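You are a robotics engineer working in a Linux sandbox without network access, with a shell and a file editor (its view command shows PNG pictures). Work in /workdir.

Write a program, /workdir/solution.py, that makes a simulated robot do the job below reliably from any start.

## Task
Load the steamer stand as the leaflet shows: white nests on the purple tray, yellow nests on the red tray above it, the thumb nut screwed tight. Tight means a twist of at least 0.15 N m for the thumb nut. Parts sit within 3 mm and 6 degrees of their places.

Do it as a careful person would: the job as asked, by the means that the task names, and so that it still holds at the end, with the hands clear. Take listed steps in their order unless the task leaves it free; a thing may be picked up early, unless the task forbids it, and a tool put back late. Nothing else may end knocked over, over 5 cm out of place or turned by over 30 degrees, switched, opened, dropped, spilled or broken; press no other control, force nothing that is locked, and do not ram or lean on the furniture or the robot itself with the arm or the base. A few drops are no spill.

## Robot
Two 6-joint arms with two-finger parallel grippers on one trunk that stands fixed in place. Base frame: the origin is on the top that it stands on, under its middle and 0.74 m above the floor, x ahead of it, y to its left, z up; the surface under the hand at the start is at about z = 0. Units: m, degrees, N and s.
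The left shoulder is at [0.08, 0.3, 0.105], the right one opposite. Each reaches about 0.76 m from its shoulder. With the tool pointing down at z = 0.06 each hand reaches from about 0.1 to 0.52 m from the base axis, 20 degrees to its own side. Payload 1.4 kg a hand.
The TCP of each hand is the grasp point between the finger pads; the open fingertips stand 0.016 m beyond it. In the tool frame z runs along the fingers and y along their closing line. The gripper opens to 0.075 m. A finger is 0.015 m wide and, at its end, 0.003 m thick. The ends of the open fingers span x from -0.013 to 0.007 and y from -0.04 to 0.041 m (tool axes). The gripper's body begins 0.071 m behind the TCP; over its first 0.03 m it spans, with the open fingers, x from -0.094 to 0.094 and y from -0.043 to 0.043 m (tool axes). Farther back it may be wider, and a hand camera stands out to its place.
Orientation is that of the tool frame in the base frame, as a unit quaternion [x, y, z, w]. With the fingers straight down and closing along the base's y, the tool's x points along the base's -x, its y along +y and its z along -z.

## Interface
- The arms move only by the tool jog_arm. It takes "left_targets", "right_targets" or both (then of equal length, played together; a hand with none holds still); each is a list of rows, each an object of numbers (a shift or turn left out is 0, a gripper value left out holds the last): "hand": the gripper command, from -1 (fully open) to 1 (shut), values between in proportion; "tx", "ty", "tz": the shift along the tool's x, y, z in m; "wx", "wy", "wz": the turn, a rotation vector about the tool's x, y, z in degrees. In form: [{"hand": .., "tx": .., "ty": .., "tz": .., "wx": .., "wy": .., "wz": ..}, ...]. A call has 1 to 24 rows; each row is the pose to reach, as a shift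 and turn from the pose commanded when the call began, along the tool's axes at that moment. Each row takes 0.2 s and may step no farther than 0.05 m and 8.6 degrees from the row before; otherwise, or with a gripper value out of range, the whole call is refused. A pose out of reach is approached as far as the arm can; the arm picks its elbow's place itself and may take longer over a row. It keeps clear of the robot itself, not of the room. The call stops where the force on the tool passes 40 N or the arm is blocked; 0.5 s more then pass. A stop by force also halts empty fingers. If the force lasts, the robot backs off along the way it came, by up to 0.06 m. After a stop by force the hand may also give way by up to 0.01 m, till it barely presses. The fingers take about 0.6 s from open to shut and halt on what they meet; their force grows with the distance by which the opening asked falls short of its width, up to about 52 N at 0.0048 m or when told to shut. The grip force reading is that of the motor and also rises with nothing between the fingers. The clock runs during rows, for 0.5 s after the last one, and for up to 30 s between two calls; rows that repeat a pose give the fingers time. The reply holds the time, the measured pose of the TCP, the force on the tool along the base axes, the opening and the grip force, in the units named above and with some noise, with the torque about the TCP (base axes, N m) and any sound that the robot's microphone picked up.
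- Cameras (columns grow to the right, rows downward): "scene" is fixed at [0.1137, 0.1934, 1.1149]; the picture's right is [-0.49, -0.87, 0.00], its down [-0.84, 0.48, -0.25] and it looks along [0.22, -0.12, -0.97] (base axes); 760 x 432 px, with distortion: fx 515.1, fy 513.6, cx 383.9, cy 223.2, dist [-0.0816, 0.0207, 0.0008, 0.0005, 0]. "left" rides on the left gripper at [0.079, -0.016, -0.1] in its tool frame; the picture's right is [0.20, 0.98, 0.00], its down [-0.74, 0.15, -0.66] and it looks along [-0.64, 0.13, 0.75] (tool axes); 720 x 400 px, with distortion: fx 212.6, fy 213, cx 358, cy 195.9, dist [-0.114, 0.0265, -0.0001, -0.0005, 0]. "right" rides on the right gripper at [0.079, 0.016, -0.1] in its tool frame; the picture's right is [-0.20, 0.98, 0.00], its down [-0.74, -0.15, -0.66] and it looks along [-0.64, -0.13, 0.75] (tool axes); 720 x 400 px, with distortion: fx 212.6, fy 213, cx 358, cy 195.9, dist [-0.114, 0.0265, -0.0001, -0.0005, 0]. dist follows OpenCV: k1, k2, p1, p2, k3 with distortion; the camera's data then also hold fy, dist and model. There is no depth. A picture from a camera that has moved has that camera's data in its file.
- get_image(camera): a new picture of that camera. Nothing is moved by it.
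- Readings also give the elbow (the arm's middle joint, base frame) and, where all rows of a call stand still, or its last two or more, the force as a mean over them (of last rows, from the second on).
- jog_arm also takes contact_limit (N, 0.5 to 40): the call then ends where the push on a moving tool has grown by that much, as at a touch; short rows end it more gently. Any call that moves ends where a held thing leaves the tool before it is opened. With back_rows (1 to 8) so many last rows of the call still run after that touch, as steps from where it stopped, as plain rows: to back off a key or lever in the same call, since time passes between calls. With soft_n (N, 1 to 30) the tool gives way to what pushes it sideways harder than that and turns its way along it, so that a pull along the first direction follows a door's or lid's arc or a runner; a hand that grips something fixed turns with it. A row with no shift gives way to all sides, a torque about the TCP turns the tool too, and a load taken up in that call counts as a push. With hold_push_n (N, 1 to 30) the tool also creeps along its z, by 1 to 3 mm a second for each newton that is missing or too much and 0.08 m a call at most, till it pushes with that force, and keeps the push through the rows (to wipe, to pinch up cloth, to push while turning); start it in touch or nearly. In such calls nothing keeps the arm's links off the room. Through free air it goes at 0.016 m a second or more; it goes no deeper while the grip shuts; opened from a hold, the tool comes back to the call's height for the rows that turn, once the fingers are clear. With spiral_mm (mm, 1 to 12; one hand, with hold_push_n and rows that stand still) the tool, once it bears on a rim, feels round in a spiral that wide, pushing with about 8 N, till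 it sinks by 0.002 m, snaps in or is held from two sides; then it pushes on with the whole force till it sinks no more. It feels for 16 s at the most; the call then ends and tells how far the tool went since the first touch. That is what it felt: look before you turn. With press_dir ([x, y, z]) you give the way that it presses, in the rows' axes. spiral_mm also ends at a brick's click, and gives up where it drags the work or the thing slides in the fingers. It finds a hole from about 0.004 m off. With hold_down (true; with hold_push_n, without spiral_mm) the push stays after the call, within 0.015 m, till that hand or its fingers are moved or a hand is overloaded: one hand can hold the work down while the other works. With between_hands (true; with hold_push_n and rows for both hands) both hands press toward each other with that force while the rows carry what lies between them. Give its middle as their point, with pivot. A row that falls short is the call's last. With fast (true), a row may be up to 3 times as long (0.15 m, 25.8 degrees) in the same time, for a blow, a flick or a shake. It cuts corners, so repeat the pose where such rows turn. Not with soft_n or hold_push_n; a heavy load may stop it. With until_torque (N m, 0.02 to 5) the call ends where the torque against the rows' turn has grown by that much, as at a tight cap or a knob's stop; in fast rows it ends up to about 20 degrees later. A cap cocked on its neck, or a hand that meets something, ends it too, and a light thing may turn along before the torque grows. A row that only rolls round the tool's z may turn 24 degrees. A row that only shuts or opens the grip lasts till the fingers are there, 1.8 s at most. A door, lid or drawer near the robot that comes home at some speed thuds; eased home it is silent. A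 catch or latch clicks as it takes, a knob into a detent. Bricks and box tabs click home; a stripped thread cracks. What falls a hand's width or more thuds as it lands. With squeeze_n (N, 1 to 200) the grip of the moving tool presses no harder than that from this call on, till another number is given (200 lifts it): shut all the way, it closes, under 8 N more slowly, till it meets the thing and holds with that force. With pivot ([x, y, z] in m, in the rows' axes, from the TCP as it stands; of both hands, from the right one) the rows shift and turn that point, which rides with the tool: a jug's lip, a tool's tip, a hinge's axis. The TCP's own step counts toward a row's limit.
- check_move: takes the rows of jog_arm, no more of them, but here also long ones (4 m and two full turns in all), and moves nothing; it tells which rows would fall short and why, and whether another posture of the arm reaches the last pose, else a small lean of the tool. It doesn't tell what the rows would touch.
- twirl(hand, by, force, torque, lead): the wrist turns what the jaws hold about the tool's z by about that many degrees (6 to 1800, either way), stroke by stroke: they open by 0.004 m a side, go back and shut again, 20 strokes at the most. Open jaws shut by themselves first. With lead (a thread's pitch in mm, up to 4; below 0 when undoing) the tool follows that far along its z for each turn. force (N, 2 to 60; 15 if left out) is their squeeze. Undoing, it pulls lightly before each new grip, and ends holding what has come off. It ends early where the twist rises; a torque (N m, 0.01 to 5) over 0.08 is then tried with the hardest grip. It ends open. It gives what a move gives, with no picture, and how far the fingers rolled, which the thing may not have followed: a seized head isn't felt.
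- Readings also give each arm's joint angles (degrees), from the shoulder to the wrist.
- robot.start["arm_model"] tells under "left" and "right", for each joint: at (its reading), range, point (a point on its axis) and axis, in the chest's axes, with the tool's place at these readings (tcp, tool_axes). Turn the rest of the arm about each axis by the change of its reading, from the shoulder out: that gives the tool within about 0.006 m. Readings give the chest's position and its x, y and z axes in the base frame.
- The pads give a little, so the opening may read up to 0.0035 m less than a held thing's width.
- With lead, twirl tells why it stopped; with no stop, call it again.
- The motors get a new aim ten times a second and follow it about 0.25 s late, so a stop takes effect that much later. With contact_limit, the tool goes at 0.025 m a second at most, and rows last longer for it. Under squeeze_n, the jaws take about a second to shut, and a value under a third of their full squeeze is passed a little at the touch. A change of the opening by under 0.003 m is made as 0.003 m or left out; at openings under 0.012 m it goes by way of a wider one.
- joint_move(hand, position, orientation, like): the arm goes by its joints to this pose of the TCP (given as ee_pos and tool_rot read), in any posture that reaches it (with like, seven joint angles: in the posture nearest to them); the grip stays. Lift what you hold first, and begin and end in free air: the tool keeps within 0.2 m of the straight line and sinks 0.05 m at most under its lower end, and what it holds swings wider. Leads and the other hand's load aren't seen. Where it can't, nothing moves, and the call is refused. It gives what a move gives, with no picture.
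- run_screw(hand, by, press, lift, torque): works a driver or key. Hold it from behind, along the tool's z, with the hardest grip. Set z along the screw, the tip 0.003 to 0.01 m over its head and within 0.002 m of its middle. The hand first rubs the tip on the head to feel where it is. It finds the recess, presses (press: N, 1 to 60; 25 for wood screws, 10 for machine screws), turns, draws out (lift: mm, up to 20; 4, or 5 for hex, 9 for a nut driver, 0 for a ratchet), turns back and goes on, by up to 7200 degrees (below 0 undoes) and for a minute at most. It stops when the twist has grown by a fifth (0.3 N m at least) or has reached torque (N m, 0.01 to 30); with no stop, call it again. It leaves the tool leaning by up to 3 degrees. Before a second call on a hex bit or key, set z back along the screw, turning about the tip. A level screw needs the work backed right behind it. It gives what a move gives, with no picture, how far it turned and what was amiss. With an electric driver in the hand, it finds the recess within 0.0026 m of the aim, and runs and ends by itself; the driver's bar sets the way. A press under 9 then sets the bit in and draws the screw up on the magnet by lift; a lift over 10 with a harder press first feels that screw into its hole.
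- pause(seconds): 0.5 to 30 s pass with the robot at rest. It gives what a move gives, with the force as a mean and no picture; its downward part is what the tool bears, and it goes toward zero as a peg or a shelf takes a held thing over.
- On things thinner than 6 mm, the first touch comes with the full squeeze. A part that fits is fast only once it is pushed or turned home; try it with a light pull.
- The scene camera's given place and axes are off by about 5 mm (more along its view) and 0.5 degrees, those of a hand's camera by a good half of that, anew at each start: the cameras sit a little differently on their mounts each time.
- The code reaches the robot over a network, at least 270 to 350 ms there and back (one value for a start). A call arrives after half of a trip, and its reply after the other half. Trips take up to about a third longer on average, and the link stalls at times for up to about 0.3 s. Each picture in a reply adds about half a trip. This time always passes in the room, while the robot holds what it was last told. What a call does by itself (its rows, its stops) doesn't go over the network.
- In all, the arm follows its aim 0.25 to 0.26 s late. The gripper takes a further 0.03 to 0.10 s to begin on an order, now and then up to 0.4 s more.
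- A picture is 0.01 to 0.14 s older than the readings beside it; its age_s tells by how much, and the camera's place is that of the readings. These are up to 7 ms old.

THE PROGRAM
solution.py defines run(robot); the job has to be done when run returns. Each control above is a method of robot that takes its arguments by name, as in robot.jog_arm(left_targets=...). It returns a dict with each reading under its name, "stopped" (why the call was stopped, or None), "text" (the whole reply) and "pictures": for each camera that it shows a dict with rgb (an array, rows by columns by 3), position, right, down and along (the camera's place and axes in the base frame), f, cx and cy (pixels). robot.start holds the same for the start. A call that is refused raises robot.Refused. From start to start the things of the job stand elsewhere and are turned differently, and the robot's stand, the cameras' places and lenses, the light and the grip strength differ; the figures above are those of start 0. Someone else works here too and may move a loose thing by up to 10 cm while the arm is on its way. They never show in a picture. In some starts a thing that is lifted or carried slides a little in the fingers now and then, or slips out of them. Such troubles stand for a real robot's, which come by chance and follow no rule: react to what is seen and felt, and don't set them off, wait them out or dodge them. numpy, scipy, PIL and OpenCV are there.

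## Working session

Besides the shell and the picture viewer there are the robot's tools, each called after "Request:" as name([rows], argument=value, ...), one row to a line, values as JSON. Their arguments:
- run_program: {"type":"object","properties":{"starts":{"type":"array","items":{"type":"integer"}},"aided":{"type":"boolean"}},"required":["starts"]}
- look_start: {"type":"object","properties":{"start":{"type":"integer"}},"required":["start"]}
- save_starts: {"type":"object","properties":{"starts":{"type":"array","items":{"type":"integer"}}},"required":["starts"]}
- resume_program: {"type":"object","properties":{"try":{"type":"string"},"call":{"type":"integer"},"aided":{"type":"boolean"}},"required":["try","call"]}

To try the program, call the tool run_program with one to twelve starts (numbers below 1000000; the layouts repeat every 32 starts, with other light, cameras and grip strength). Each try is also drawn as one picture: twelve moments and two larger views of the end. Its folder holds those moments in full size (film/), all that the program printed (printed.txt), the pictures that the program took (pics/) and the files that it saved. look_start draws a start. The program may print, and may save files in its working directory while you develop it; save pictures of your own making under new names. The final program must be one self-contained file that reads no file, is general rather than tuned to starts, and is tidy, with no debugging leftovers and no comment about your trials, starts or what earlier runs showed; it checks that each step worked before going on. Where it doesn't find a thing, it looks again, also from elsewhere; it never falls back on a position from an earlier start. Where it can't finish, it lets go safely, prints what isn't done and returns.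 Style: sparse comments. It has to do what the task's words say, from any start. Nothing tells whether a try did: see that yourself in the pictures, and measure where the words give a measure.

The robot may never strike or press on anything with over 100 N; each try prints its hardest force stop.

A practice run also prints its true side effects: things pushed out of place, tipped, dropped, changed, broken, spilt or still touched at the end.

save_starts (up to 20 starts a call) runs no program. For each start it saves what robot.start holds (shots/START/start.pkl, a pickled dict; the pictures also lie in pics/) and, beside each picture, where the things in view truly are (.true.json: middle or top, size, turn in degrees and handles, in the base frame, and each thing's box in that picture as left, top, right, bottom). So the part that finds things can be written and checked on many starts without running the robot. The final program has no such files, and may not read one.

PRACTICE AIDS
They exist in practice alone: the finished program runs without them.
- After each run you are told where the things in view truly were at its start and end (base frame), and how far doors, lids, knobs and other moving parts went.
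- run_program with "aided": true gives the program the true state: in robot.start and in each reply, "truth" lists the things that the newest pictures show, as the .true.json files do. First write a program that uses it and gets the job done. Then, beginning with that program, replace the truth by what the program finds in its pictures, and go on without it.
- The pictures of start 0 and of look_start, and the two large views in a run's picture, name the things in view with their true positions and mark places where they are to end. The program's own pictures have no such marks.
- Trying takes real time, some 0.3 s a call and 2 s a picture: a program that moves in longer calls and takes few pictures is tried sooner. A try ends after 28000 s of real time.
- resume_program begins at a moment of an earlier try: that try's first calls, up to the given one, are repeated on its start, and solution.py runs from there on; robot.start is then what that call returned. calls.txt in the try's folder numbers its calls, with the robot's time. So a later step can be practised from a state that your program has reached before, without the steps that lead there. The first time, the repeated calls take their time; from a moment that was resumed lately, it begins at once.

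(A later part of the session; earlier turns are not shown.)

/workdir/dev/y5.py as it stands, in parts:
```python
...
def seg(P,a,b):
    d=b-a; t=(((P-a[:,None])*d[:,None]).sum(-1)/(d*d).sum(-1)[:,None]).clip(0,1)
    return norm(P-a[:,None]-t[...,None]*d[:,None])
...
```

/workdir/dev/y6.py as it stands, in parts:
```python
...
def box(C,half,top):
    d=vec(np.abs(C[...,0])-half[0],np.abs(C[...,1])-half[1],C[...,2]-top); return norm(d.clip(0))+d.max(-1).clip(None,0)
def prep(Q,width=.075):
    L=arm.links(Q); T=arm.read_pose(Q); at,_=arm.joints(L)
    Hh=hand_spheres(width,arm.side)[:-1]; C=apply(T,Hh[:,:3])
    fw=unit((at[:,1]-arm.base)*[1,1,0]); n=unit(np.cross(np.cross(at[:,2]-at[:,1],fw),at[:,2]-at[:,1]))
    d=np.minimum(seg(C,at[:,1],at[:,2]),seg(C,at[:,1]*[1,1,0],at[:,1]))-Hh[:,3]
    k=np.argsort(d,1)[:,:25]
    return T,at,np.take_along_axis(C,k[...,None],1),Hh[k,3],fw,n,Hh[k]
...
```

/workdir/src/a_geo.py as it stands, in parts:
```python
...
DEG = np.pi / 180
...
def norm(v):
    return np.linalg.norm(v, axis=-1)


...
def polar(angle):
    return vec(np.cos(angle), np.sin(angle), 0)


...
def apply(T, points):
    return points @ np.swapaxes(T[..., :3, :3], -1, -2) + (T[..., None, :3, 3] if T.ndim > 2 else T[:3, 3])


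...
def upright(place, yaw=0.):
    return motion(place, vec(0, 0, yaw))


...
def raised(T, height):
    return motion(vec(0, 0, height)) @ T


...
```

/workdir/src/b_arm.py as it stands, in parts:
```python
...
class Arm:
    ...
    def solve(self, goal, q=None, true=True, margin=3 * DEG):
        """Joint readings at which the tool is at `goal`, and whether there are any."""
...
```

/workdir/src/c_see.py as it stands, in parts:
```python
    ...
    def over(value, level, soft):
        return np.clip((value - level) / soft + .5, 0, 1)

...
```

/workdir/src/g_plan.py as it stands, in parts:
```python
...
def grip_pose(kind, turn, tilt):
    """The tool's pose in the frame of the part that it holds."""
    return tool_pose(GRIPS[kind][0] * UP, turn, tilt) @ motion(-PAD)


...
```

```bash
cd /workdir && cat > dev/y8.py <<'E'
exec(open('/workdir/dev/y6.py').read().split('def terms(p,P)')[0])
def terms(p,P):
    T,at,C,r,fw,n,_=P
    bx,H0,R1,H1,R2,d2,e2=p
    C=np.concatenate([C,apply(T,np.array([[.085,-.017*arm.side,-.114]]))],1); r=np.c_[r,np.tile([.021],(len(r),1))]
    a=box(C-arm.base,(bx,bx),H0)-r
    side=norm((C-arm.base)[...,:2])-R1; over=C[...,2]-H1
    b=np.hypot(side.clip(0),over.clip(0))+np.maximum(side,over).clip(None,0)-r
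    u=seg(C,at[:,1]+d2*fw,at[:,2]+e2*fw)-R2-r
    return a,b,u
P=prep(Q)
def f(p,P=P): return np.min([t.min(1) for t in terms(p,P)],0)*1e3
np.set_printoptions(precision=1)
best=None
for s in range(10):
    p0=np.array([.05,.065,.055,.135,.035,.014,-.02])+np.random.default_rng(s).normal(0,.003,7)*(s>0)
    r=least_squares(lambda p:np.r_[f(p),(p-p0)*100],p0,loss='soft_l1',f_scale=2,x_scale=.01,max_nfev=60)
    if best is None or r.cost<best.cost: best=r; print(r.x*1e3,r.cost,np.percentile(f(r.x),[0,5,25,50,75,95,100]),flush=True)
print('which', np.bincount(np.argmin([t.min(1) for t in terms(best.x,P)],0)))
for kind,r,width,off in (('nut',.078,.054,0),('nut',.078,.054,.008),('nut',.078,.046,.008),('nut',.089,.054,0),('yellow',.091,.075,0)):
    print(kind,r,width,off)
    for tilt in range(-35,-9,5):
        turns=np.arange(-110,111,10)*DEG
        G=upright(arm.base+[r,0,0])@upright(off*polar(turns))@grip_pose(kind,turns,tilt*DEG)
        q,ok=arm.solve(G,true=False); q2,ok2=arm.solve(raised(G,.04),q,true=False)
        g=np.where(ok&ok2,np.minimum(f(best.x,prep(q,width)),f(best.x,prep(q2,width))),-99); i=g.argmax()
        print('   ',tilt,'%.0f at %.0f'%(g.max(),turns[i]/DEG),(q[i]/DEG).round(),[np.array([t[i].min()*1e3 for t in terms(best.x,prep(k,width))]).round() for k in (q,q2)])
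E
time timeout 400 python dev/y8.py; python - <<'E'
from PIL import Image
im=Image.open('/workdir/shots/10/pics/000_scene.png') if __import__('os').path.exists('/workdir/shots/10/pics/000_scene.png') else None
print(im and im.size)
E
ls shots/10 shots/10/pics runs/020_start10/pics | head -30
```

```text
[[0.   0.   0.06]
 [0.02 0.   0.11]
 [0.14 0.   0.34]
 [0.39 0.   0.36]
 [0.42 0.   0.29]
 [0.38 0.   0.25]] [ 0.4  25.86 73.66 81.58 89.29  0.81]
[ 51.7  55.   51.8 136.9  31.6  18.1 -35. ] 778.9925729887375 [-12.2  -5.4  -1.5  -0.2   1.9   6.4  16.8]
[ 51.7  55.4  51.8 136.9  31.6  18.2 -34.8] 777.9111742394045 [-12.2  -5.6  -1.5  -0.2   1.9   6.4  16.9]
which [ 22  26 196]
nut 0.078 0.054 0
    -35 4 at -30 [-19.  10. 137.  68.  84.   9.] [array([4., 8., 6.]), array([ 4.,  8., 15.])]
    -30 3 at -30 [-19.   4. 139.  67.  84.  10.] [array([4., 8., 3.]), array([ 4.,  8., 13.])]
    -25 1 at -40 [-24.  -3. 142.  65.  83.  15.] [array([1., 4., 9.]), array([1., 4., 5.])]
    -20 1 at -40 [-23.  -9. 144.  64.  84.  16.] [array([1., 4., 9.]), array([1., 4., 1.])]
    -15 -1 at -30 [-16. -14. 146.  63.  86.  14.] [array([ 5., -1., -1.]), array([5., 9., 5.])]
    -10 -5 at -40 [-19. -22. 148.  63.  86.  20.] [array([ 2., -0.,  0.]), array([ 2.,  5., -5.])]
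nut 0.078 0.054 0.008
    -35 10 at -30 [-20.  11. 135.  68.  84.   9.] [array([11., 16., 10.]), array([11., 16., 18.])]
    -30 7 at -40 [-25.   4. 139.  66.  83.  13.] [array([ 7., 11., 12.]), array([ 7., 11., 14.])]
    -25 7 at -40 [-25.  -2. 141.  65.  84.  14.] [array([ 7., 11., 10.]), array([ 7., 11., 12.])]
    -20 8 at -40 [-23.  -7. 143.  64.  84.  16.] [array([ 8., 10.,  9.]), array([ 8., 12.,  9.])]
    -15 5 at -40 [-22. -14. 145.  63.  85.  17.] [array([8., 5., 9.]), array([ 8., 12.,  6.])]
    -10 -0 at -40 [-20. -20. 147.  62.  87.  19.] [array([ 8., -0.,  8.]), array([ 8., 13.,  3.])]
nut 0.078 0.046 0.008
    -35 10 at -30 [-20.  11. 135.  68.  84.   9.] [array([13., 17., 10.]), array([13., 17., 18.])]
    -30 10 at -40 [-25.   4. 139.  66.  83.  13.] [array([10., 13., 12.]), array([10., 13., 15.])]
    -25 10 at -40 [-25.  -2. 141.  65.  84.  14.] [array([10., 13., 10.]), array([10., 13., 13.])]
    -20 9 at -40 [-23.  -7. 143.  64.  84.  16.] [array([10., 10.,  9.]), array([10., 13.,  9.])]
    -15 5 at -40 [-22. -14. 145.  63.  85.  17.] [array([10.,  5.,  9.]), array([10., 14.,  6.])]
    -10 -0 at -40 [-20. -20. 147.  62.  87.  19.] [array([11., -0.,  7.]), array([11., 14.,  3.])]
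nut 0.089 0.054 0
    -35 14 at -30 [-18.  11. 134.  69.  83.  10.] [array([15., 18., 14.]), array([15., 18., 22.])]
    -30 12 at -40 [-24.   5. 138.  66.  82.  14.] [array([12., 14., 17.]), array([12., 14., 16.])]
    -25 12 at -40 [-23.  -1. 140.  65.  83.  16.] [array([12., 14., 16.]), array([12., 14., 14.])]
    -20 11 at -40 [-21.  -7. 142.  64.  84.  18.] [array([12., 15., 15.]), array([12., 15., 11.])]
    -15 7 at -40 [-20. -13. 144.  63.  85.  20.] [array([13., 10., 15.]), array([13., 15.,  7.])]
    -10 4 at -40 [-18. -19. 147.  62.  86.  22.] [array([13.,  6.,  8.]), array([13., 16.,  4.])]
yellow 0.091 0.075 0
    -35 12 at -30 [-18.  12. 134.  68.  83.  10.] [array([12., 19., 16.]), array([12., 19., 23.])]
    -30 12 at -30 [-17.   6. 136.  67.  84.  11.] [array([12., 19., 12.]), array([12., 19., 21.])]
    -25 9 at -30 [-17.   1. 139.  65.  84.  12.] [array([12., 18.,  9.]), array([12., 19., 19.])]
    -20 8 at -40 [-21.  -6. 142.  63.  84.  18.] [array([ 8., 13., 16.]), array([ 8., 13., 11.])]
    -15 8 at -40 [-20. -12. 144.  62.  85.  20.] [array([ 8., 11., 16.]), array([ 8., 13.,  8.])]
    -10 5 at -40 [-18. -18. 146.  61.  86.  22.] [array([ 8.,  6., 11.]), array([ 8., 14.,  5.])]
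(760, 432)
runs/020_start10/pics:
000_left.json
000_left.png
000_right.json
000_right.png
000_scene.json
000_scene.png
009_scene.json
009_scene.png
010_scene.json
010_scene.png
016_left.json
016_left.png
020_left.json
020_left.png
024_left.json
024_left.png
028_left.json
028_left.png
032_left.json
032_left.png
036_left.json
036_left.png
043_right.json
043_right.png
049_right.json
049_right.png
053_right.json
053_right.png
057_right.json
real	0m4.167s
user	0m4.120s
sys	0m0.113s
```

Request:
save_starts(starts=[100,101,102,103,104,105,106,107,108,109,110,111,112,113,114,115,116,117,118,119])

```text
shots/100: start.pkl, pics/000_scene.true.json, pics/000_right.true.json, pics/000_left.true.json
shots/101: start.pkl, pics/000_scene.true.json, pics/000_right.true.json, pics/000_left.true.json
shots/102: start.pkl, pics/000_scene.true.json, pics/000_right.true.json, pics/000_left.true.json
shots/103: start.pkl, pics/000_scene.true.json, pics/000_right.true.json, pics/000_left.true.json
shots/104: start.pkl, pics/000_scene.true.json, pics/000_right.true.json, pics/000_left.true.json
shots/105: start.pkl, pics/000_scene.true.json, pics/000_right.true.json, pics/000_left.true.json
shots/106: start.pkl, pics/000_scene.true.json, pics/000_right.true.json, pics/000_left.true.json
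shots/107: start.pkl, pics/000_scene.true.json, pics/000_right.true.json, pics/000_left.true.json
shots/108: start.pkl, pics/000_scene.true.json, pics/000_right.true.json, pics/000_left.true.json
shots/109: start.pkl, pics/000_scene.true.json, pics/000_right.true.json, pics/000_left.true.json
shots/110: start.pkl, pics/000_scene.true.json, pics/000_right.true.json, pics/000_left.true.json
shots/111: start.pkl, pics/000_scene.true.json, pics/000_right.true.json, pics/000_left.true.json
shots/112: start.pkl, pics/000_scene.true.json, pics/000_right.true.json, pics/000_left.true.json
shots/113: start.pkl, pics/000_scene.true.json, pics/000_right.true.json, pics/000_left.true.json
shots/114: start.pkl, pics/000_scene.true.json, pics/000_right.true.json, pics/000_left.true.json
shots/115: start.pkl, pics/000_scene.true.json, pics/000_right.true.json, pics/000_left.true.json
shots/116: start.pkl, pics/000_scene.true.json, pics/000_right.true.json, pics/000_left.true.json
shots/117: start.pkl, pics/000_scene.true.json, pics/000_right.true.json, pics/000_left.true.json
shots/118: start.pkl, pics/000_scene.true.json, pics/000_right.true.json, pics/000_left.true.json
shots/119: start.pkl, pics/000_scene.true.json, pics/000_right.true.json, pics/000_left.true.json
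```

Request:
save_starts(starts=[120,121,122,123,124,125,126,127,128,129,130,131,132,133,134,135,136,137,138,139])

```text
shots/120: start.pkl, pics/000_scene.true.json, pics/000_right.true.json, pics/000_left.true.json
shots/121: start.pkl, pics/000_scene.true.json, pics/000_right.true.json, pics/000_left.true.json
shots/122: start.pkl, pics/000_scene.true.json, pics/000_right.true.json, pics/000_left.true.json
shots/123: start.pkl, pics/000_scene.true.json, pics/000_right.true.json, pics/000_left.true.json
shots/124: start.pkl, pics/000_scene.true.json, pics/000_right.true.json, pics/000_left.true.json
shots/125: start.pkl, pics/000_scene.true.json, pics/000_right.true.json, pics/000_left.true.json
shots/126: start.pkl, pics/000_scene.true.json, pics/000_right.true.json, pics/000_left.true.json
shots/127: start.pkl, pics/000_scene.true.json, pics/000_right.true.json, pics/000_left.true.json
shots/128: start.pkl, pics/000_scene.true.json, pics/000_right.true.json, pics/000_left.true.json
shots/129: start.pkl, pics/000_scene.true.json, pics/000_right.true.json, pics/000_left.true.json
shots/130: start.pkl, pics/000_scene.true.json, pics/000_right.true.json, pics/000_left.true.json
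shots/131: start.pkl, pics/000_scene.true.json, pics/000_right.true.json, pics/000_left.true.json
shots/132: start.pkl, pics/000_scene.true.json, pics/000_right.true.json, pics/000_left.true.json
shots/133: start.pkl, pics/000_scene.true.json, pics/000_right.true.json, pics/000_left.true.json
shots/134: start.pkl, pics/000_scene.true.json, pics/000_right.true.json, pics/000_left.true.json
shots/135: start.pkl, pics/000_scene.true.json, pics/000_right.true.json, pics/000_left.true.json
shots/136: start.pkl, pics/000_scene.true.json, pics/000_right.true.json, pics/000_left.true.json
shots/137: start.pkl, pics/000_scene.true.json, pics/000_right.true.json, pics/000_left.true.json
shots/138: start.pkl, pics/000_scene.true.json, pics/000_right.true.json, pics/000_left.true.json
shots/139: start.pkl, pics/000_scene.true.json, pics/000_right.true.json, pics/000_left.true.json
```

Request:
save_starts(starts=[140,141,142,143,144,145,146,147,148,149,150,151,152,153,154,155,156,157,158,159])

```text
shots/140: start.pkl, pics/000_scene.true.json, pics/000_right.true.json, pics/000_left.true.json
shots/141: start.pkl, pics/000_scene.true.json, pics/000_right.true.json, pics/000_left.true.json
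shots/142: start.pkl, pics/000_scene.true.json, pics/000_right.true.json, pics/000_left.true.json
shots/143: start.pkl, pics/000_scene.true.json, pics/000_right.true.json, pics/000_left.true.json
shots/144: start.pkl, pics/000_scene.true.json, pics/000_right.true.json, pics/000_left.true.json
shots/145: start.pkl, pics/000_scene.true.json, pics/000_right.true.json, pics/000_left.true.json
shots/146: start.pkl, pics/000_scene.true.json, pics/000_right.true.json, pics/000_left.true.json
shots/147: start.pkl, pics/000_scene.true.json, pics/000_right.true.json, pics/000_left.true.json
shots/148: start.pkl, pics/000_scene.true.json, pics/000_right.true.json, pics/000_left.true.json
shots/149: start.pkl, pics/000_scene.true.json, pics/000_right.true.json, pics/000_left.true.json
shots/150: start.pkl, pics/000_scene.true.json, pics/000_right.true.json, pics/000_left.true.json
shots/151: start.pkl, pics/000_scene.true.json, pics/000_right.true.json, pics/000_left.true.json
shots/152: start.pkl, pics/000_scene.true.json, pics/000_right.true.json, pics/000_left.true.json
shots/153: start.pkl, pics/000_scene.true.json, pics/000_right.true.json, pics/000_left.true.json
shots/154: start.pkl, pics/000_scene.true.json, pics/000_right.true.json, pics/000_left.true.json
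shots/155: start.pkl, pics/000_scene.true.json, pics/000_right.true.json, pics/000_left.true.json
shots/156: start.pkl, pics/000_scene.true.json, pics/000_right.true.json, pics/000_left.true.json
shots/157: start.pkl, pics/000_scene.true.json, pics/000_right.true.json, pics/000_left.true.json
shots/158: start.pkl, pics/000_scene.true.json, pics/000_right.true.json, pics/000_left.true.json
shots/159: start.pkl, pics/000_scene.true.json, pics/000_right.true.json, pics/000_left.true.json
```

```bash
cd /workdir && cat dev/tab.py; grep -n "found\|TROUBLE" runs/020_start9/notes.txt | cut -c1-170 | head -60; grep -n "found.* nut\|TROUBLE" runs/020_start8/notes.txt runs/020_start1/notes.txt | cut -c1-190 | head -40
```

```text
import json,pickle,numpy as np
def truth(s):
    T=[]
    for c in ('scene','left','right'):
        for t in json.load(open(f'/workdir/shots/{s}/pics/000_{c}.true.json'))['things']:
            if not any(u['name']==t['name'] and u.get('centre')==t.get('centre') for u in T): T.append(t)
    return T
if __name__=='__main__':
  names={}
  for s in range(32):
    T=truth(s); d=pickle.load(open(f'shots/{s}/start.pkl','rb'))
    def g(n): return [(t['centre'][0],t['centre'][1],t['yaw']) for t in T if t['name'].startswith(n)]
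    f=lambda L,y=False:' '.join('(%.2f,%.2f%s)'%(a,b,',%d'%c if y else '') for a,b,c in L)
    print(s,'st',f(g('steamer stand'),1),'P',f(g('purple l'),1),'R',f(g('red l'),1),'nut',f(g('thumb')),'leaf',f(g('steamer leaf'),1))
    print('    W',f(g('white n')),'Y',f(g('yellow n')), 'ee',np.round(d['left_ee_pos'],2),np.round(d['right_ee_pos'],2), 'cam',np.round(d['pictures']['scene']['position'],2),d['pictures']['scene']['f'],d['pictures']['scene']['rgb'].shape[:2], d['pictures']['left']['f'])
    for t in T: names.setdefault(t['name'],set()).add((tuple(t.get('size',())),tuple(t.get('foot_top_z',()))))
  for k,v in names.items(): print(k,v)
1:  18.0 #7 found scene stand 1.00 TRUE [0.345, -0.186, 0.074] err [-1. 18.  0.] yaw -95/0 tilt 0
2:  18.0 #7 found scene purple 0.62 TRUE [0.217, 0.05, 0.025] err [ 3. 16.  0.] yaw -71/21 tilt 0
3:  18.0 #7 found scene red 0.48 TRUE [0.224, -0.488, 0.025] err [ 4. 16.  0.] yaw 171/81 tilt 0
4:  18.0 #7 found scene white 0.97 TRUE [0.495, -0.18, 0.009] err [ 1. 18.  0.] yaw 90/0 tilt 0
5:  18.0 #7 found scene white 0.96 TRUE [0.636, 0.047, 0.009] err [ 0. 19.  0.] yaw 177/0 tilt 0
6:  18.0 #7 found scene white 0.95 TRUE [0.444, 0.048, 0.009] err [ 2. 18.  0.] yaw 166/0 tilt 0
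7:  18.0 #7 found scene white 0.93 TRUE [0.503, -0.097, 0.009] err [ 1. 17.  0.] yaw 2/0 tilt 0
8:  18.0 #7 found scene yellow 1.00 TRUE [0.427, -0.51, 0.009] err [ 3. 20.  0.] yaw 157/0 tilt 0
9:  18.0 #7 found scene yellow 1.00 TRUE [0.515, -0.275, 0.009] err [ 3. 19.  0.] yaw -123/0 tilt 0
10:  18.0 #7 found scene yellow 1.00 TRUE [0.495, -0.368, 0.009] err [ 3. 20.  0.] yaw 130/0 tilt 0
11:  18.0 #7 found scene yellow 1.00 TRUE [0.554, -0.61, 0.009] err [ 4. 22.  0.] yaw -107/0 tilt 0
12:  18.0 #7 found scene nut 0.89 TRUE [0.335, -0.322, 0.012] err [ 2. 17.  0.] yaw 159/0 tilt 0
13:  18.0 #8 found scene stand 1.00 TRUE [0.345, -0.186, 0.074] err [-1. 18.  0.] yaw -95/0 tilt 0
14:  18.0 #8 found scene purple 0.62 TRUE [0.217, 0.05, 0.025] err [ 3. 16.  0.] yaw -71/21 tilt 0
15:  18.0 #8 found scene red 0.48 TRUE [0.224, -0.488, 0.025] err [ 4. 16.  0.] yaw 171/81 tilt 0
16:  18.0 #8 found scene white 0.98 TRUE [0.495, -0.18, 0.009] err [ 1. 18.  0.] yaw 90/0 tilt 0
17:  18.0 #8 found scene white 0.96 TRUE [0.636, 0.047, 0.009] err [ 0. 19.  0.] yaw 177/0 tilt 0
18:  18.0 #8 found scene white 0.95 TRUE [0.444, 0.048, 0.009] err [ 2. 18.  0.] yaw 166/0 tilt 0
19:  18.0 #8 found scene white 0.93 TRUE [0.503, -0.097, 0.009] err [ 1. 17.  0.] yaw 2/0 tilt 0
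20:  18.0 #8 found scene yellow 1.00 TRUE [0.427, -0.51, 0.009] err [ 3. 20.  0.] yaw 157/0 tilt 0
21:  18.0 #8 found scene yellow 1.00 TRUE [0.515, -0.275, 0.009] err [ 3. 19.  0.] yaw -123/0 tilt 0
22:  18.0 #8 found scene yellow 1.00 TRUE [0.554, -0.61, 0.009] err [ 4. 22.  0.] yaw -107/0 tilt 0
23:  18.0 #8 found scene yellow 1.00 TRUE [0.495, -0.368, 0.009] err [ 3. 20.  0.] yaw 130/0 tilt 0
24:  18.0 #8 found scene nut 0.88 TRUE [0.335, -0.322, 0.012] err [ 4. 17.  0.] yaw 159/0 tilt 0
70: 120.1 #51 found scene stand 1.00 TRUE [0.345, -0.186, 0.074] err [3. 6. 0.] yaw -95/0 tilt 0
71: 120.1 #51 found scene purple 0.61 TRUE [0.217, 0.05, 0.025] err [7. 4. 0.] yaw -71/18 tilt 0
72: 120.1 #51 found scene red 0.48 TRUE [0.224, -0.488, 0.025] err [6. 4. 0.] yaw 171/81 tilt 0
73: 120.1 #51 found scene white 0.98 TRUE [0.495, -0.18, 0.009] err [5. 4. 0.] yaw 90/0 tilt 0
74: 120.1 #51 found scene white 0.96 TRUE [0.636, 0.047, 0.009] err [4. 3. 0.] yaw 177/0 tilt 0
75: 120.1 #51 found scene white 0.95 TRUE [0.444, 0.048, 0.009] err [6. 2. 0.] yaw 166/0 tilt 0
76: 120.1 #51 found scene white 0.93 TRUE [0.503, -0.097, 0.009] err [3. 3. 0.] yaw 2/0 tilt 0
77: 120.1 #51 found scene yellow 1.00 TRUE [0.427, -0.51, 0.009] err [5. 6. 0.] yaw 157/0 tilt 0
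78: 120.1 #51 found scene yellow 1.00 TRUE [0.515, -0.275, 0.009] err [5. 5. 0.] yaw -123/0 tilt 0
79: 120.1 #51 found scene yellow 1.00 TRUE [0.554, -0.61, 0.009] err [6. 6. 0.] yaw -107/0 tilt 0
80: 120.1 #51 found scene yellow 1.00 TRUE [0.495, -0.368, 0.009] err [5. 6. 0.] yaw 130/0 tilt 0
81: 120.1 #51 found scene nut 0.90 TRUE [0.335, -0.322, 0.012] err [6. 5. 0.] yaw 159/0 tilt 0
534: 718.7 #369 TROUBLE the thumb nut is not to be seen ['    ~~~~~~~~~^^^^^^^^^^^^^^^^^', '    self.confirm(arm, part, .006)', '  File "solution.py", line 1416, in confi
538: 731.3 #373 found scene nut 0.94 TRUE [0.335, -0.322, 0.012] err [6. 3. 0.] yaw 159/0 tilt 0
549: 745.0 #378 TROUBLE the thumb nut is not to be seen ['    ~~~~~~~~~~~~~^^^^^^^^^^^^^^^^^^^^^^^^^^^^^^^^^^^^^^^^^^^', '    return self.confirm(arm, part, .02)', '  Fil
553: 755.4 #381 found scene nut 0.74 TRUE [0.335, -0.322, 0.012] err [-124.  -21.    0.] yaw 159/0 tilt 0
578: 781.4 #392 TROUBLE the thumb nut is not to be seen ['    ~~~~~~~~~^^^^^^^^^^^^^^^^^', '    self.confirm(arm, part, .006)', '  File "solution.py", line 1416, in confi
582: 794.1 #396 found scene nut 0.74 TRUE [0.335, -0.322, 0.012] err [-122.  -23.    0.] yaw 159/0 tilt 0
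607: 820.0 #407 TROUBLE the thumb nut is not to be seen ['    ~~~~~~~~~^^^^^^^^^^^^^^^^^', '    self.confirm(arm, part, .006)', '  File "solution.py", line 1416, in confi
611: 832.6 #411 found scene nut 0.74 TRUE [0.335, -0.322, 0.012] err [-124.  -21.    0.] yaw 159/0 tilt 0
636: 859.4 #422 TROUBLE the thumb nut is not to be seen ['    ~~~~~~~~~^^^^^^^^^^^^^^^^^', '    self.confirm(arm, part, .006)', '  File "solution.py", line 1416, in confi
640: 872.0 #426 found scene nut 0.77 TRUE [0.335, -0.322, 0.012] err [-124.  -21.    0.] yaw 159/0 tilt 0
665: 898.6 #437 TROUBLE the thumb nut is not to be seen ['    ~~~~~~~~~^^^^^^^^^^^^^^^^^', '    self.confirm(arm, part, .006)', '  File "solution.py", line 1416, in confi
669: 911.5 #441 found scene nut 0.74 TRUE [0.335, -0.322, 0.012] err [-122.  -21.    0.] yaw 159/0 tilt 0
694: 937.8 #452 TROUBLE the thumb nut is not to be seen ['    ~~~~~~~~~^^^^^^^^^^^^^^^^^', '    self.confirm(arm, part, .006)', '  File "solution.py", line 1416, in confi
698: 950.6 #456 found scene nut 0.74 TRUE [0.335, -0.322, 0.012] err [-124.  -23.    0.] yaw 159/0 tilt 0
runs/020_start8/notes.txt:12:  17.8 #7 found scene nut 0.66 TRUE [0.247, -0.268, 0.012] err [-22.  27.   0.] yaw 65/0 tilt 0
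runs/020_start8/notes.txt:24:  17.8 #8 found scene nut 0.65 TRUE [0.247, -0.268, 0.012] err [-22.  27.   0.] yaw 65/0 tilt 0
runs/020_start8/notes.txt:514: 741.5 #368 TROUBLE the thumb nut is not to be seen ['    ~~~~~~~~~~~~~^^^^^^^^^^^^^^^^^^^^^^^^^^^^^^^^^^^^^^^^^^^', '    return self.confirm(arm, part, .02)', 
runs/020_start8/notes.txt:518: 755.1 #372 found scene nut 0.67 TRUE [0.247, -0.268, 0.012] err [-2. -3.  0.] yaw 65/0 tilt 0
runs/020_start1/notes.txt:12:  17.6 #7 found scene nut 0.90 TRUE [0.105, 0.018, 0.012] err [0. 9. 0.] yaw 106/0 tilt 0
runs/020_start1/notes.txt:24:  17.6 #8 found scene nut 0.91 TRUE [0.105, 0.018, 0.012] err [0. 9. 0.] yaw 106/0 tilt 0
runs/020_start1/notes.txt:85: 137.3 #58 found scene nut 0.93 TRUE [0.105, 0.018, 0.012] err [-2.  1.  0.] yaw 106/0 tilt 0
runs/020_start1/notes.txt:533: 749.5 #374 TROUBLE the thumb nut is not to be seen ['    ~~~~~~~~~^^^^^^^^^^^^^^^^^', '    self.confirm(arm, part, .006)', '  File "solution.py", line 1416, in
runs/020_start1/notes.txt:537: 767.5 #379 found scene nut 0.92 TRUE [0.105, 0.018, 0.012] err [-2.  1.  0.] yaw 106/0 tilt 0
runs/020_start1/notes.txt:552: 790.2 #388 TROUBLE the thumb nut is not to be seen ['    ~~~~~~~~~^^^^^^^^^^^^^^^^^', '    self.confirm(arm, part, .006)', '  File "solution.py", line 1416, in
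runs/020_start1/notes.txt:556: 810.3 #394 found scene nut 0.92 TRUE [0.105, 0.018, 0.012] err [-2.  1.  0.] yaw 106/0 tilt 0
runs/020_start1/notes.txt:578: 851.6 #412 TROUBLE the red tray is not to be seen ['                         ~~~~~~~~~~~~~^^^^^^^^^^^^^^^^^^^^^^^^^^^^^^^^^^^^^^^^^^^^^^^^^^^^^', '    return s
runs/020_start1/notes.txt:591: 878.9 #423 found scene nut 0.89 TRUE [0.16, 0.023, 0.012] err [-3.  0.  0.] yaw 175/0 tilt 0
```

```bash
cd /workdir && sed -n 524,580p runs/020_start9/notes.txt | grep -v "settle" | cut -c1-170; echo; sed -n 520,592p runs/020_start1/notes.txt | grep -v "settle\|found" | cut -c1-170; sed -n 505,530p runs/020_start8/notes.txt | cut -c1-170; cat dev/pics.py
```

```text
 716.2 #367 match right nut 39 81 [-1.19 -1.34 -0.53] [-0.24 -0.01 -0.  ] False
 716.2 #367 match right nut 36 81 [ 4.59  8.56 -1.55] [-0.46 -0.41 -0.  ] False
 716.2 #367 match right nut 24 81 [-2.78 -4.7   3.24] [-0.06  0.06  0.  ] False
 716.2 #367 match right nut 27 90 [-1.04 -2.07  5.05] [ 0.63  0.11 -0.  ] False
 716.2 #367 match right nut 41 82 [-1.4  -1.75  0.1 ] [ 0.02 -0.2  -0.  ] True
 718.7 #369 match right nut 35 86 [-2.19 -5.61  3.22] [ 0.12 -0.42  0.  ] False
 718.7 #369 match right nut 35 86 [ -1.15 -12.55   3.25] [ 0.14 -0.48 -0.  ] False
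 718.7 #369 match right nut 27 88 [-1.92 -2.43 -0.42] [ 0.31 -0.    0.  ] False
 718.7 #369 match right nut 29 75 [-4.94 -0.46  1.15] [ 0.22 -0.3  -0.  ] False
 718.7 #369 match right nut 34 86 [-2.23 -5.73  3.23] [ 0.07 -0.42  0.  ] True
 718.7 #369 TROUBLE the thumb nut is not to be seen ['    ~~~~~~~~~^^^^^^^^^^^^^^^^^', '    self.confirm(arm, part, .006)', '  File "solution.py", line 1416, in confirm']
 721.8 #370 travel right 92 gap 34.4
 731.3 #373 match scene red 98 107 [-1.48  1.39 -2.75] [ 0.06 -0.    0.02] True
 731.3 #373 measured scene red off 2.0 sightings 4 TRUE [0.344, -0.186, 0.107] err [6.78 1.52 0.13] yaw -96/174 tilt 0
 731.3 #373 found scene nut 0.94 TRUE [0.335, -0.322, 0.012] err [6. 3. 0.] yaw 159/0 tilt 0
 731.3 #373 plan nut [[4.1]] [[8.8]] 0 0
 731.3 #373 chosen nut right tilt 35 cost 4.1 [ 0.34 -0.32  0.  ] -> [ 0.35 -0.18  0.13]
 731.3 #373 travel right 93 gap 28.7
 741.8 #376 match right nut 41 79 [ 1.77  3.11 -1.14] [-0.5  -0.02 -0.  ] False
 741.8 #376 match right nut 21 65 [-2.26  7.53  2.41] [ 0.17 -0.28 -0.  ] False
 741.8 #376 match right nut 33 84 [ 0.16 -3.51 -0.01] [ 0.25 -0.42 -0.  ] False
 741.8 #376 travel right 15 gap 28.6
 745.0 #378 match right nut 44 81 [ 2.67  7.15 -2.88] [-0.93 -0.31 -0.  ] False
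 745.0 #378 match right nut 17 81 [ 0.03 -4.06  1.17] [ 0.01  0.21 -0.  ] False
 745.0 #378 match right nut 27 90 [ 2.46 -2.76  2.21] [0.24 0.24 0.  ] False
 745.0 #378 TROUBLE the thumb nut is not to be seen ['    ~~~~~~~~~~~~~^^^^^^^^^^^^^^^^^^^^^^^^^^^^^^^^^^^^^^^^^^^', '    return self.confirm(arm, part, .02)', '  File "s
 745.0 #378 travel right 93 gap 29.6
 755.4 #381 match scene red 95 105 [-1.22  0.68 -2.69] [0.06 0.02 0.04] True
 755.4 #381 measured scene red off 1.4 sightings 5 TRUE [0.344, -0.186, 0.107] err [6.89 1.21 0.13] yaw -96/174 tilt 0
 755.4 #381 found scene nut 0.74 TRUE [0.335, -0.322, 0.012] err [-124.  -21.    0.] yaw 159/0 tilt 0
 755.4 #381 plan nut [[3.5]] [[9.3]] 0 0
 755.4 #381 chosen nut right tilt 15 cost 3.5 [ 0.21 -0.34  0.  ] -> [ 0.35 -0.18  0.13]
 755.4 #381 travel right 96 gap 12.5
 761.9 #383 travel right 26 gap 13.3
 766.0 #385 match right nut 19 58 [ 0.2  -0.3   0.35] [-0.13  0.14  0.  ] False
 766.0 #385 match right nut 24 62 [4.16 2.22 0.17] [ 0.08 -0.02  0.  ] False
 766.0 #385 match right nut 77 79 [-2.13  1.13 -0.28] [-0.07 -0.42  0.  ] True
 766.0 #385 measured right nut off 132.7 sightings 1 TRUE [0.335, -0.322, 0.012] err [ 6.43  1.27 -0.02] yaw 159/0 tilt 0
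 769.0 #386 plan nut [[3.9]] [[8.7]] 0 0
 769.0 #386 chosen nut right tilt 35 cost 3.9 [ 0.34 -0.32 -0.  ] -> [ 0.35 -0.18  0.13]
 769.0 #386 travel right 56 gap 14.3
 774.7 #388 match right nut 79 90 [ 0.24 -0.34 -0.01] [-0.04  0.01  0.  ] True
 774.7 #388 measured right nut off 0.4 sightings 2 TRUE [0.335, -0.322, 0.012] err [ 6.79  1.   -0.13] yaw 159/-0 tilt 0
 774.7 #388 travel right 18 gap 28.9
 779.0 #390 match right nut 37 82 [-0.36 -0.77  0.71] [ 0.6  -0.09  0.  ] False
 779.0 #390 match right nut 36 82 [0.72 4.46 0.11] [0.34 0.01 0.  ] False
 779.0 #390 match right nut 16 79 [-3.2 -9.9  1.9] [ 0.01 -0.12  0.  ] False
 779.0 #390 match right nut 27 90 [ 0.38  2.12 -0.15] [ 0.01 -0.1   0.  ] False
 779.0 #390 match right nut 36 82 [-0.28 -0.54  0.34] [ 0.4  -0.02  0.  ] True
 781.4 #392 match right nut 33 86 [-0.89 -4.92  3.44] [ 0.16 -0.93 -0.  ] False
 781.4 #392 match right nut 33 86 [ 0.11 -9.93  3.31] [ 0.16 -0.93 -0.  ] False
 781.4 #392 match right nut 25 86 [-2.21 -0.68 -1.46] [-0.09  0.37  0.  ] False
 781.4 #392 match right nut 28 75 [ -1.54 -15.61  10.61] [ 0.87 -0.47  0.  ] False
 781.4 #392 match right nut 34 86 [-0.94 -4.45  3.13] [ 0.27 -0.56 -0.  ] True
 781.4 #392 TROUBLE the thumb nut is not to be seen ['    ~~~~~~~~~^^^^^^^^^^^^^^^^^', '    self.confirm(arm, part, .006)', '  File "solution.py", line 1416, in confirm']
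 784.4 #393 travel right 92 gap 34.9
 794.1 #396 match scene red 95 104 [-1.    0.5  -2.39] [0.07 0.02 0.02] True

 744.7 #369 plan nut [[4.5]] [[9.3]] 0 0
 744.7 #369 chosen nut left tilt 45 cost 4.5 [ 0.1   0.02 -0.  ] -> [0.31 0.03 0.13]
 744.7 #369 travel left 3 gap 24.9
 744.7 #370 match left nut 54 91 [-0.37 -1.11 -1.16] [ 0.81 -0.95 -0.01] True
 744.7 #370 measured left nut off 1.2 sightings 4 TRUE [0.105, 0.018, 0.012] err [-1.52  2.68 -0.37] yaw 106/-0 tilt 0
 744.7 #370 travel left 4 gap 20.2
 747.1 #372 match left nut 55 90 [-4.25 -4.28 -3.2 ] [ 0.74 -0.81 -0.  ] True
 747.1 #372 measured left nut off 6.0 sightings 1 TRUE [0.105, 0.018, 0.012] err [-1.95  2.37 -0.28] yaw 106/-0 tilt 0
 749.5 #374 match left nut 50 97 [3.29 3.6  2.69] [-0.45 -0.74  0.  ] False
 749.5 #374 match left nut 42 95 [-6.68 -5.53 -4.29] [-0.07 -0.26 -0.  ] False
 749.5 #374 match left nut 24 97 [-1.09 -1.1  -1.79] [ 0.16 -0.36 -0.  ] False
 749.5 #374 match left nut 24 87 [ 2.21  2.79 -0.6 ] [ 0.5  -0.43 -0.  ] False
 749.5 #374 match left nut 48 97 [2.78 2.85 2.36] [-0.47 -0.62  0.  ] True
 749.5 #374 TROUBLE the thumb nut is not to be seen ['    ~~~~~~~~~^^^^^^^^^^^^^^^^^', '    self.confirm(arm, part, .006)', '  File "solution.py", line 1416, in confirm']
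 749.5 #374 travel left 189 gap 9.5
 767.5 #379 match scene red 100 109 [-0.14 -1.02 -1.79] [0.16 0.08 0.29] True
 767.5 #379 measured scene red off 1.0 sightings 5 TRUE [0.318, 0.026, 0.107] err [-2.58  0.81 -0.14] yaw -87/93 tilt 0
 767.5 #379 plan nut [[4.6]] [[9.4]] 0 0
 767.5 #379 chosen nut left tilt 45 cost 4.6 [0.1  0.02 0.  ] -> [0.32 0.03 0.13]
 767.5 #379 travel left 188 gap 17.0
 784.7 #384 match left nut 53 88 [-4.92 -9.04 -5.51] [ 1.05 -1.12 -0.  ] True
 784.7 #384 match left nut 25 79 [-6.07 -6.65 -1.74] [0.3  0.51 0.  ] False
 784.7 #384 match left nut 27 94 [-12.26 -11.55  -2.3 ] [ 0.54 -0.1  -0.  ] False
 784.7 #384 travel left 20 gap 22.4
 787.8 #386 match left nut 57 89 [ 2.56  1.9  -2.98] [ 1.25 -0.21  0.  ] True
 787.8 #386 measured left nut off 3.9 sightings 1 TRUE [0.105, 0.018, 0.012] err [-1.36  0.87 -0.26] yaw 106/-0 tilt 0
 790.2 #388 match left nut 43 97 [3.95 2.6  2.47] [-0.43 -0.69  0.  ] False
 790.2 #388 match left nut 33 97 [-3.38  0.88 -1.52] [ 0.13 -0.53  0.  ] False
 790.2 #388 match left nut 23 80 [3.98 0.98 2.4 ] [-0.47 -0.83  0.  ] False
 790.2 #388 match left nut 19 88 [4.59 1.84 0.67] [ 0.26 -0.98 -0.  ] False
 790.2 #388 match left nut 45 97 [3.58 2.22 2.26] [-0.44 -0.64  0.  ] True
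 790.2 #388 TROUBLE the thumb nut is not to be seen ['    ~~~~~~~~~^^^^^^^^^^^^^^^^^', '    self.confirm(arm, part, .006)', '  File "solution.py", line 1416, in confirm']
 793.3 #389 travel left 183 gap 17.1
 810.3 #394 match scene red 101 110 [ 0.35 -0.58 -1.54] [0.13 0.07 0.27] True
 810.3 #394 measured scene red off 0.7 sightings 6 TRUE [0.318, 0.026, 0.107] err [-2.39  0.78 -0.15] yaw -87/93 tilt 0
 810.3 #394 plan nut [[4.6]] [[9.4]] 0 0
 810.3 #394 chosen nut left tilt 45 cost 4.6 [0.1  0.02 0.  ] -> [0.32 0.03 0.13]
 810.3 #394 travel left 188 gap 17.1
 828.2 #399 match left nut 49 89 [ -6.37 -10.83  -4.92] [ 1.04 -1.47  0.  ] True
 828.2 #399 match left nut 21 80 [0.63 6.99 5.48] [-0.37  0.86  0.  ] False
 828.2 #399 match left nut 17 93 [-8.18 -2.25 -1.25] [ 0.41  0.03 -0.  ] False
 828.2 #399 travel left 20 gap 22.4
 831.4 #401 match left nut 59 90 [ 6.04  2.68 -1.89] [ 1.63 -0.89  0.  ] True
 831.4 #401 measured left nut off 2.5 sightings 1 TRUE [0.105, 0.018, 0.012] err [-1.2   0.38 -0.19] yaw 106/-0 tilt 0
 833.9 #403 match left nut 55 97 [-1.76 -2.03 -1.35] [ 1.45 -0.91  0.01] True
 833.9 #403 measured left nut off 2.7 sightings 2 TRUE [0.105, 0.018, 0.012] err [-1.72 -0.37 -0.39] yaw 106/-0 tilt 0
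 836.4 #405 match left nut 74 97 [-1.22 -0.59 -0.  ] [ 1.39 -1.36 -0.  ] True
 836.4 #405 measured left nut off 1.4 sightings 3 TRUE [0.105, 0.018, 0.012] err [-1.73 -0.25 -0.3 ] yaw 106/-0 tilt 0
 840.9 #406 gripped nut width 33.2 7.5
 843.1 #408 hold nut [39, 33, 18] 81 [ 0.01 -0.3   0.02] [-0.05  0.15  0.  ]
 843.1 #408 hold nut [57, 28, 23] 73 [-4.76 -2.04  0.75] [-1.17  5.01 -0.01]
 843.1 #408    held TRUE [0.105, 0.018, 0.047] err [0.69 3.43 0.32] yaw 105/-140 tilt 0 lean 5.1 pad [ 3.14  1.72 15.91]
 843.1 #408 travel left 38 gap 11.5
 848.4 #410 travel left 12 gap 19.5
 851.6 #412 match left red 21 22 [-0.61 -0.16 -0.13] [-0.15  0.19  0.25] False
 851.6 #412 TROUBLE the red tray is not to be seen ['                         ~~~~~~~~~~~~~^^^^^^^^^^^^^^^^^^^^^^^^^^^^^^^^^^^^^^^^^^^^^^^^^^^^^', '    return self.confir
 851.6 #413 hold nut [37, 16, 6] 75 [-0.    0.14 -0.1 ] [-0.03  0.03 -0.  ]
 851.6 #413 hold nut [58, 27, 24] 86 [ 8.36  2.39 -1.78] [ 0.65  2.04 -0.  ]
 851.6 #413    held TRUE [0.321, 0.025, 0.179] err [ 1.9  -2.32 -2.77] yaw -161/-47 tilt 5 lean 2.2 pad [-5.84 -0.47 17.51]
 851.6 #413 travel left 46 gap 15.0
 856.9 #415 hold nut [45, 42, 27] 86 [-0.    0.05  0.12] [-0.01 -0.19  0.  ]
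 856.9 #415    held TRUE [0.159, 0.024, 0.053] err [ 1.56 -3.5  -1.47] yaw 175/-70 tilt 7 lean 0.2 pad [-5.78 -0.53 17.4 ]
 862.4 #417 lowered [-0.71  2.43 -0.06] [0.6, 0.4, -0.1]
 866.2 #420 match left nut 78 93 [-7.1   3.19 -0.41] [-0.03 -0.96  0.  ] True
 866.2 #420 measured left nut off 0.9 sightings 1 TRUE [0.16, 0.023, 0.012] err [-1.51  0.02 -0.07] yaw 175/-70 tilt 0
 866.2 #420 travel left 209 gap 16.1
 878.9 #423 match scene red 101 110 [ 0.31 -0.54 -1.17] [-0.09  0.17  0.16] True
 878.9 #423 measured scene red off 0.6 sightings 1 TRUE [0.318, 0.026, 0.107] err [-2.26  0.75 -0.  ] yaw -87/94 tilt 0
 878.9 #423 plan nut [[4.0]] [[8.1]] 0 0
 731.8 #364 NEST 58 90 [ 0.63 -1.66  0.35] lean 0.5 TRUE [0.318, -0.087, 0.097] err [-7.01 -0.98 -0.45] yaw 90/91 tilt 0 TRUE [0.319, -0.144, 0.107] err [-6.64 -1.96 -0.1
 731.8 #364 CHECKPOINT 10 after call 364
 731.8 #364 plan nut [[5.5]] [[9.7]] 0 0
 731.8 #364 chosen nut right tilt 50 cost 5.5 [ 0.23 -0.24  0.  ] -> [ 0.31 -0.15  0.13]
 731.8 #364 travel right 97 gap 7.5
 738.5 #366 travel right 15 gap 14.2
 741.5 #368 match right nut 35 98 [1.47 1.84 2.36] [-0.18  0.33 -0.  ] False
 741.5 #368 match right nut 37 87 [-5.86 -4.16  4.1 ] [ 0.79 -1.11 -0.  ] False
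 741.5 #368 match right nut 26 96 [4.33 1.39 0.01] [-0.29 -0.13  0.  ] False
 741.5 #368 TROUBLE the thumb nut is not to be seen ['    ~~~~~~~~~~~~~^^^^^^^^^^^^^^^^^^^^^^^^^^^^^^^^^^^^^^^^^^^', '    return self.confirm(arm, part, .02)', '  File "s
 744.9 #369 travel right 97 gap 9.9
 755.1 #372 match scene red 99 115 [ 0.02 -1.67 -1.24] [ 0.12 -0.1   0.29] True
 755.1 #372 measured scene red off 1.7 sightings 4 TRUE [0.319, -0.144, 0.107] err [-4.15 -1.81 -0.1 ] yaw -178/92 tilt 0
 755.1 #372 found scene nut 0.67 TRUE [0.247, -0.268, 0.012] err [-2. -3.  0.] yaw 65/0 tilt 0
 755.1 #372 plan nut [[2.9]] [[8.0]] 0 0
 755.1 #372 chosen nut right tilt 30 cost 2.9 [ 0.25 -0.27  0.  ] -> [ 0.31 -0.15  0.13]
 755.1 #372 travel right 109 gap 28.8
 764.8 #375 match right nut 26 90 [0.78 1.82 2.99] [ 0.3  -0.29 -0.  ] False
 764.8 #375 match right nut 24 90 [-2.44  2.1  -0.21] [ 0.01 -0.17  0.  ] False
 764.8 #375 match right nut 27 49 [-4.79  2.58  0.42] [ 0.16  0.07 -0.  ] False
 764.8 #375 travel right 20 gap 28.7
 768.1 #377 match right nut 79 90 [ 1.48  3.04 -1.14] [ 0.03 -0.1   0.  ] True
 768.1 #377 measured right nut off 2.5 sightings 1 TRUE [0.247, -0.268, 0.012] err [-4.16 -1.93 -0.13] yaw 65/0 tilt 0
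 770.7 #379 match right nut 58 80 [ 1.02  1.09 -0.84] [ 0.37 -0.11 -0.  ] True
 770.7 #379 measured right nut off 1.5 sightings 2 TRUE [0.247, -0.268, 0.012] err [-3.94 -1.85 -0.22] yaw 65/0 tilt 0
 773.3 #381 match right nut 63 88 [ 0.9   1.36 -0.32] [ 0.43  0.27 -0.  ] True
import pickle,sys,cv2,numpy as np
# usage: pics.py run:call run:call ...   (call = #n of notes)
ims=[];L={}
for a in sys.argv[1:]:
    r,n=a.split(':')
    if r not in L: L[r]=pickle.load(open(f'/workdir/runs/{r}/log.pkl','rb'))[1]
    for n in n.split(','):
        name,k,rep=L[r][int(n)-1]
        cam=k['camera']; im=cv2.imdecode(rep['pictures'][cam]['rgb'],1)[...,::-1]
        if cam!='scene': im=cv2.rotate(im,cv2.ROTATE_180)[:,110:610]
        im=cv2.resize(im,(500,400)) if cam!='scene' else cv2.copyMakeBorder(cv2.resize(im,(500,284),interpolation=cv2.INTER_AREA),0,116,0,0,0)
        im=im.copy(); cv2.putText(im,f'{r} #{n}',(5,20),0,.6,(0,255,0),2); ims.append(im)
while len(ims)%3: ims.append(0*ims[0])
cv2.imwrite('/workdir/dev/m1.png',np.vstack([np.hstack(ims[i:i+3]) for i in range(0,len(ims),3)]))
```

```bash
cd /workdir && python dev/pics.py 020_start9:369,378,388,390 020_start1:372,374,412 020_start8:368,375
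```

```text
(no output)
```

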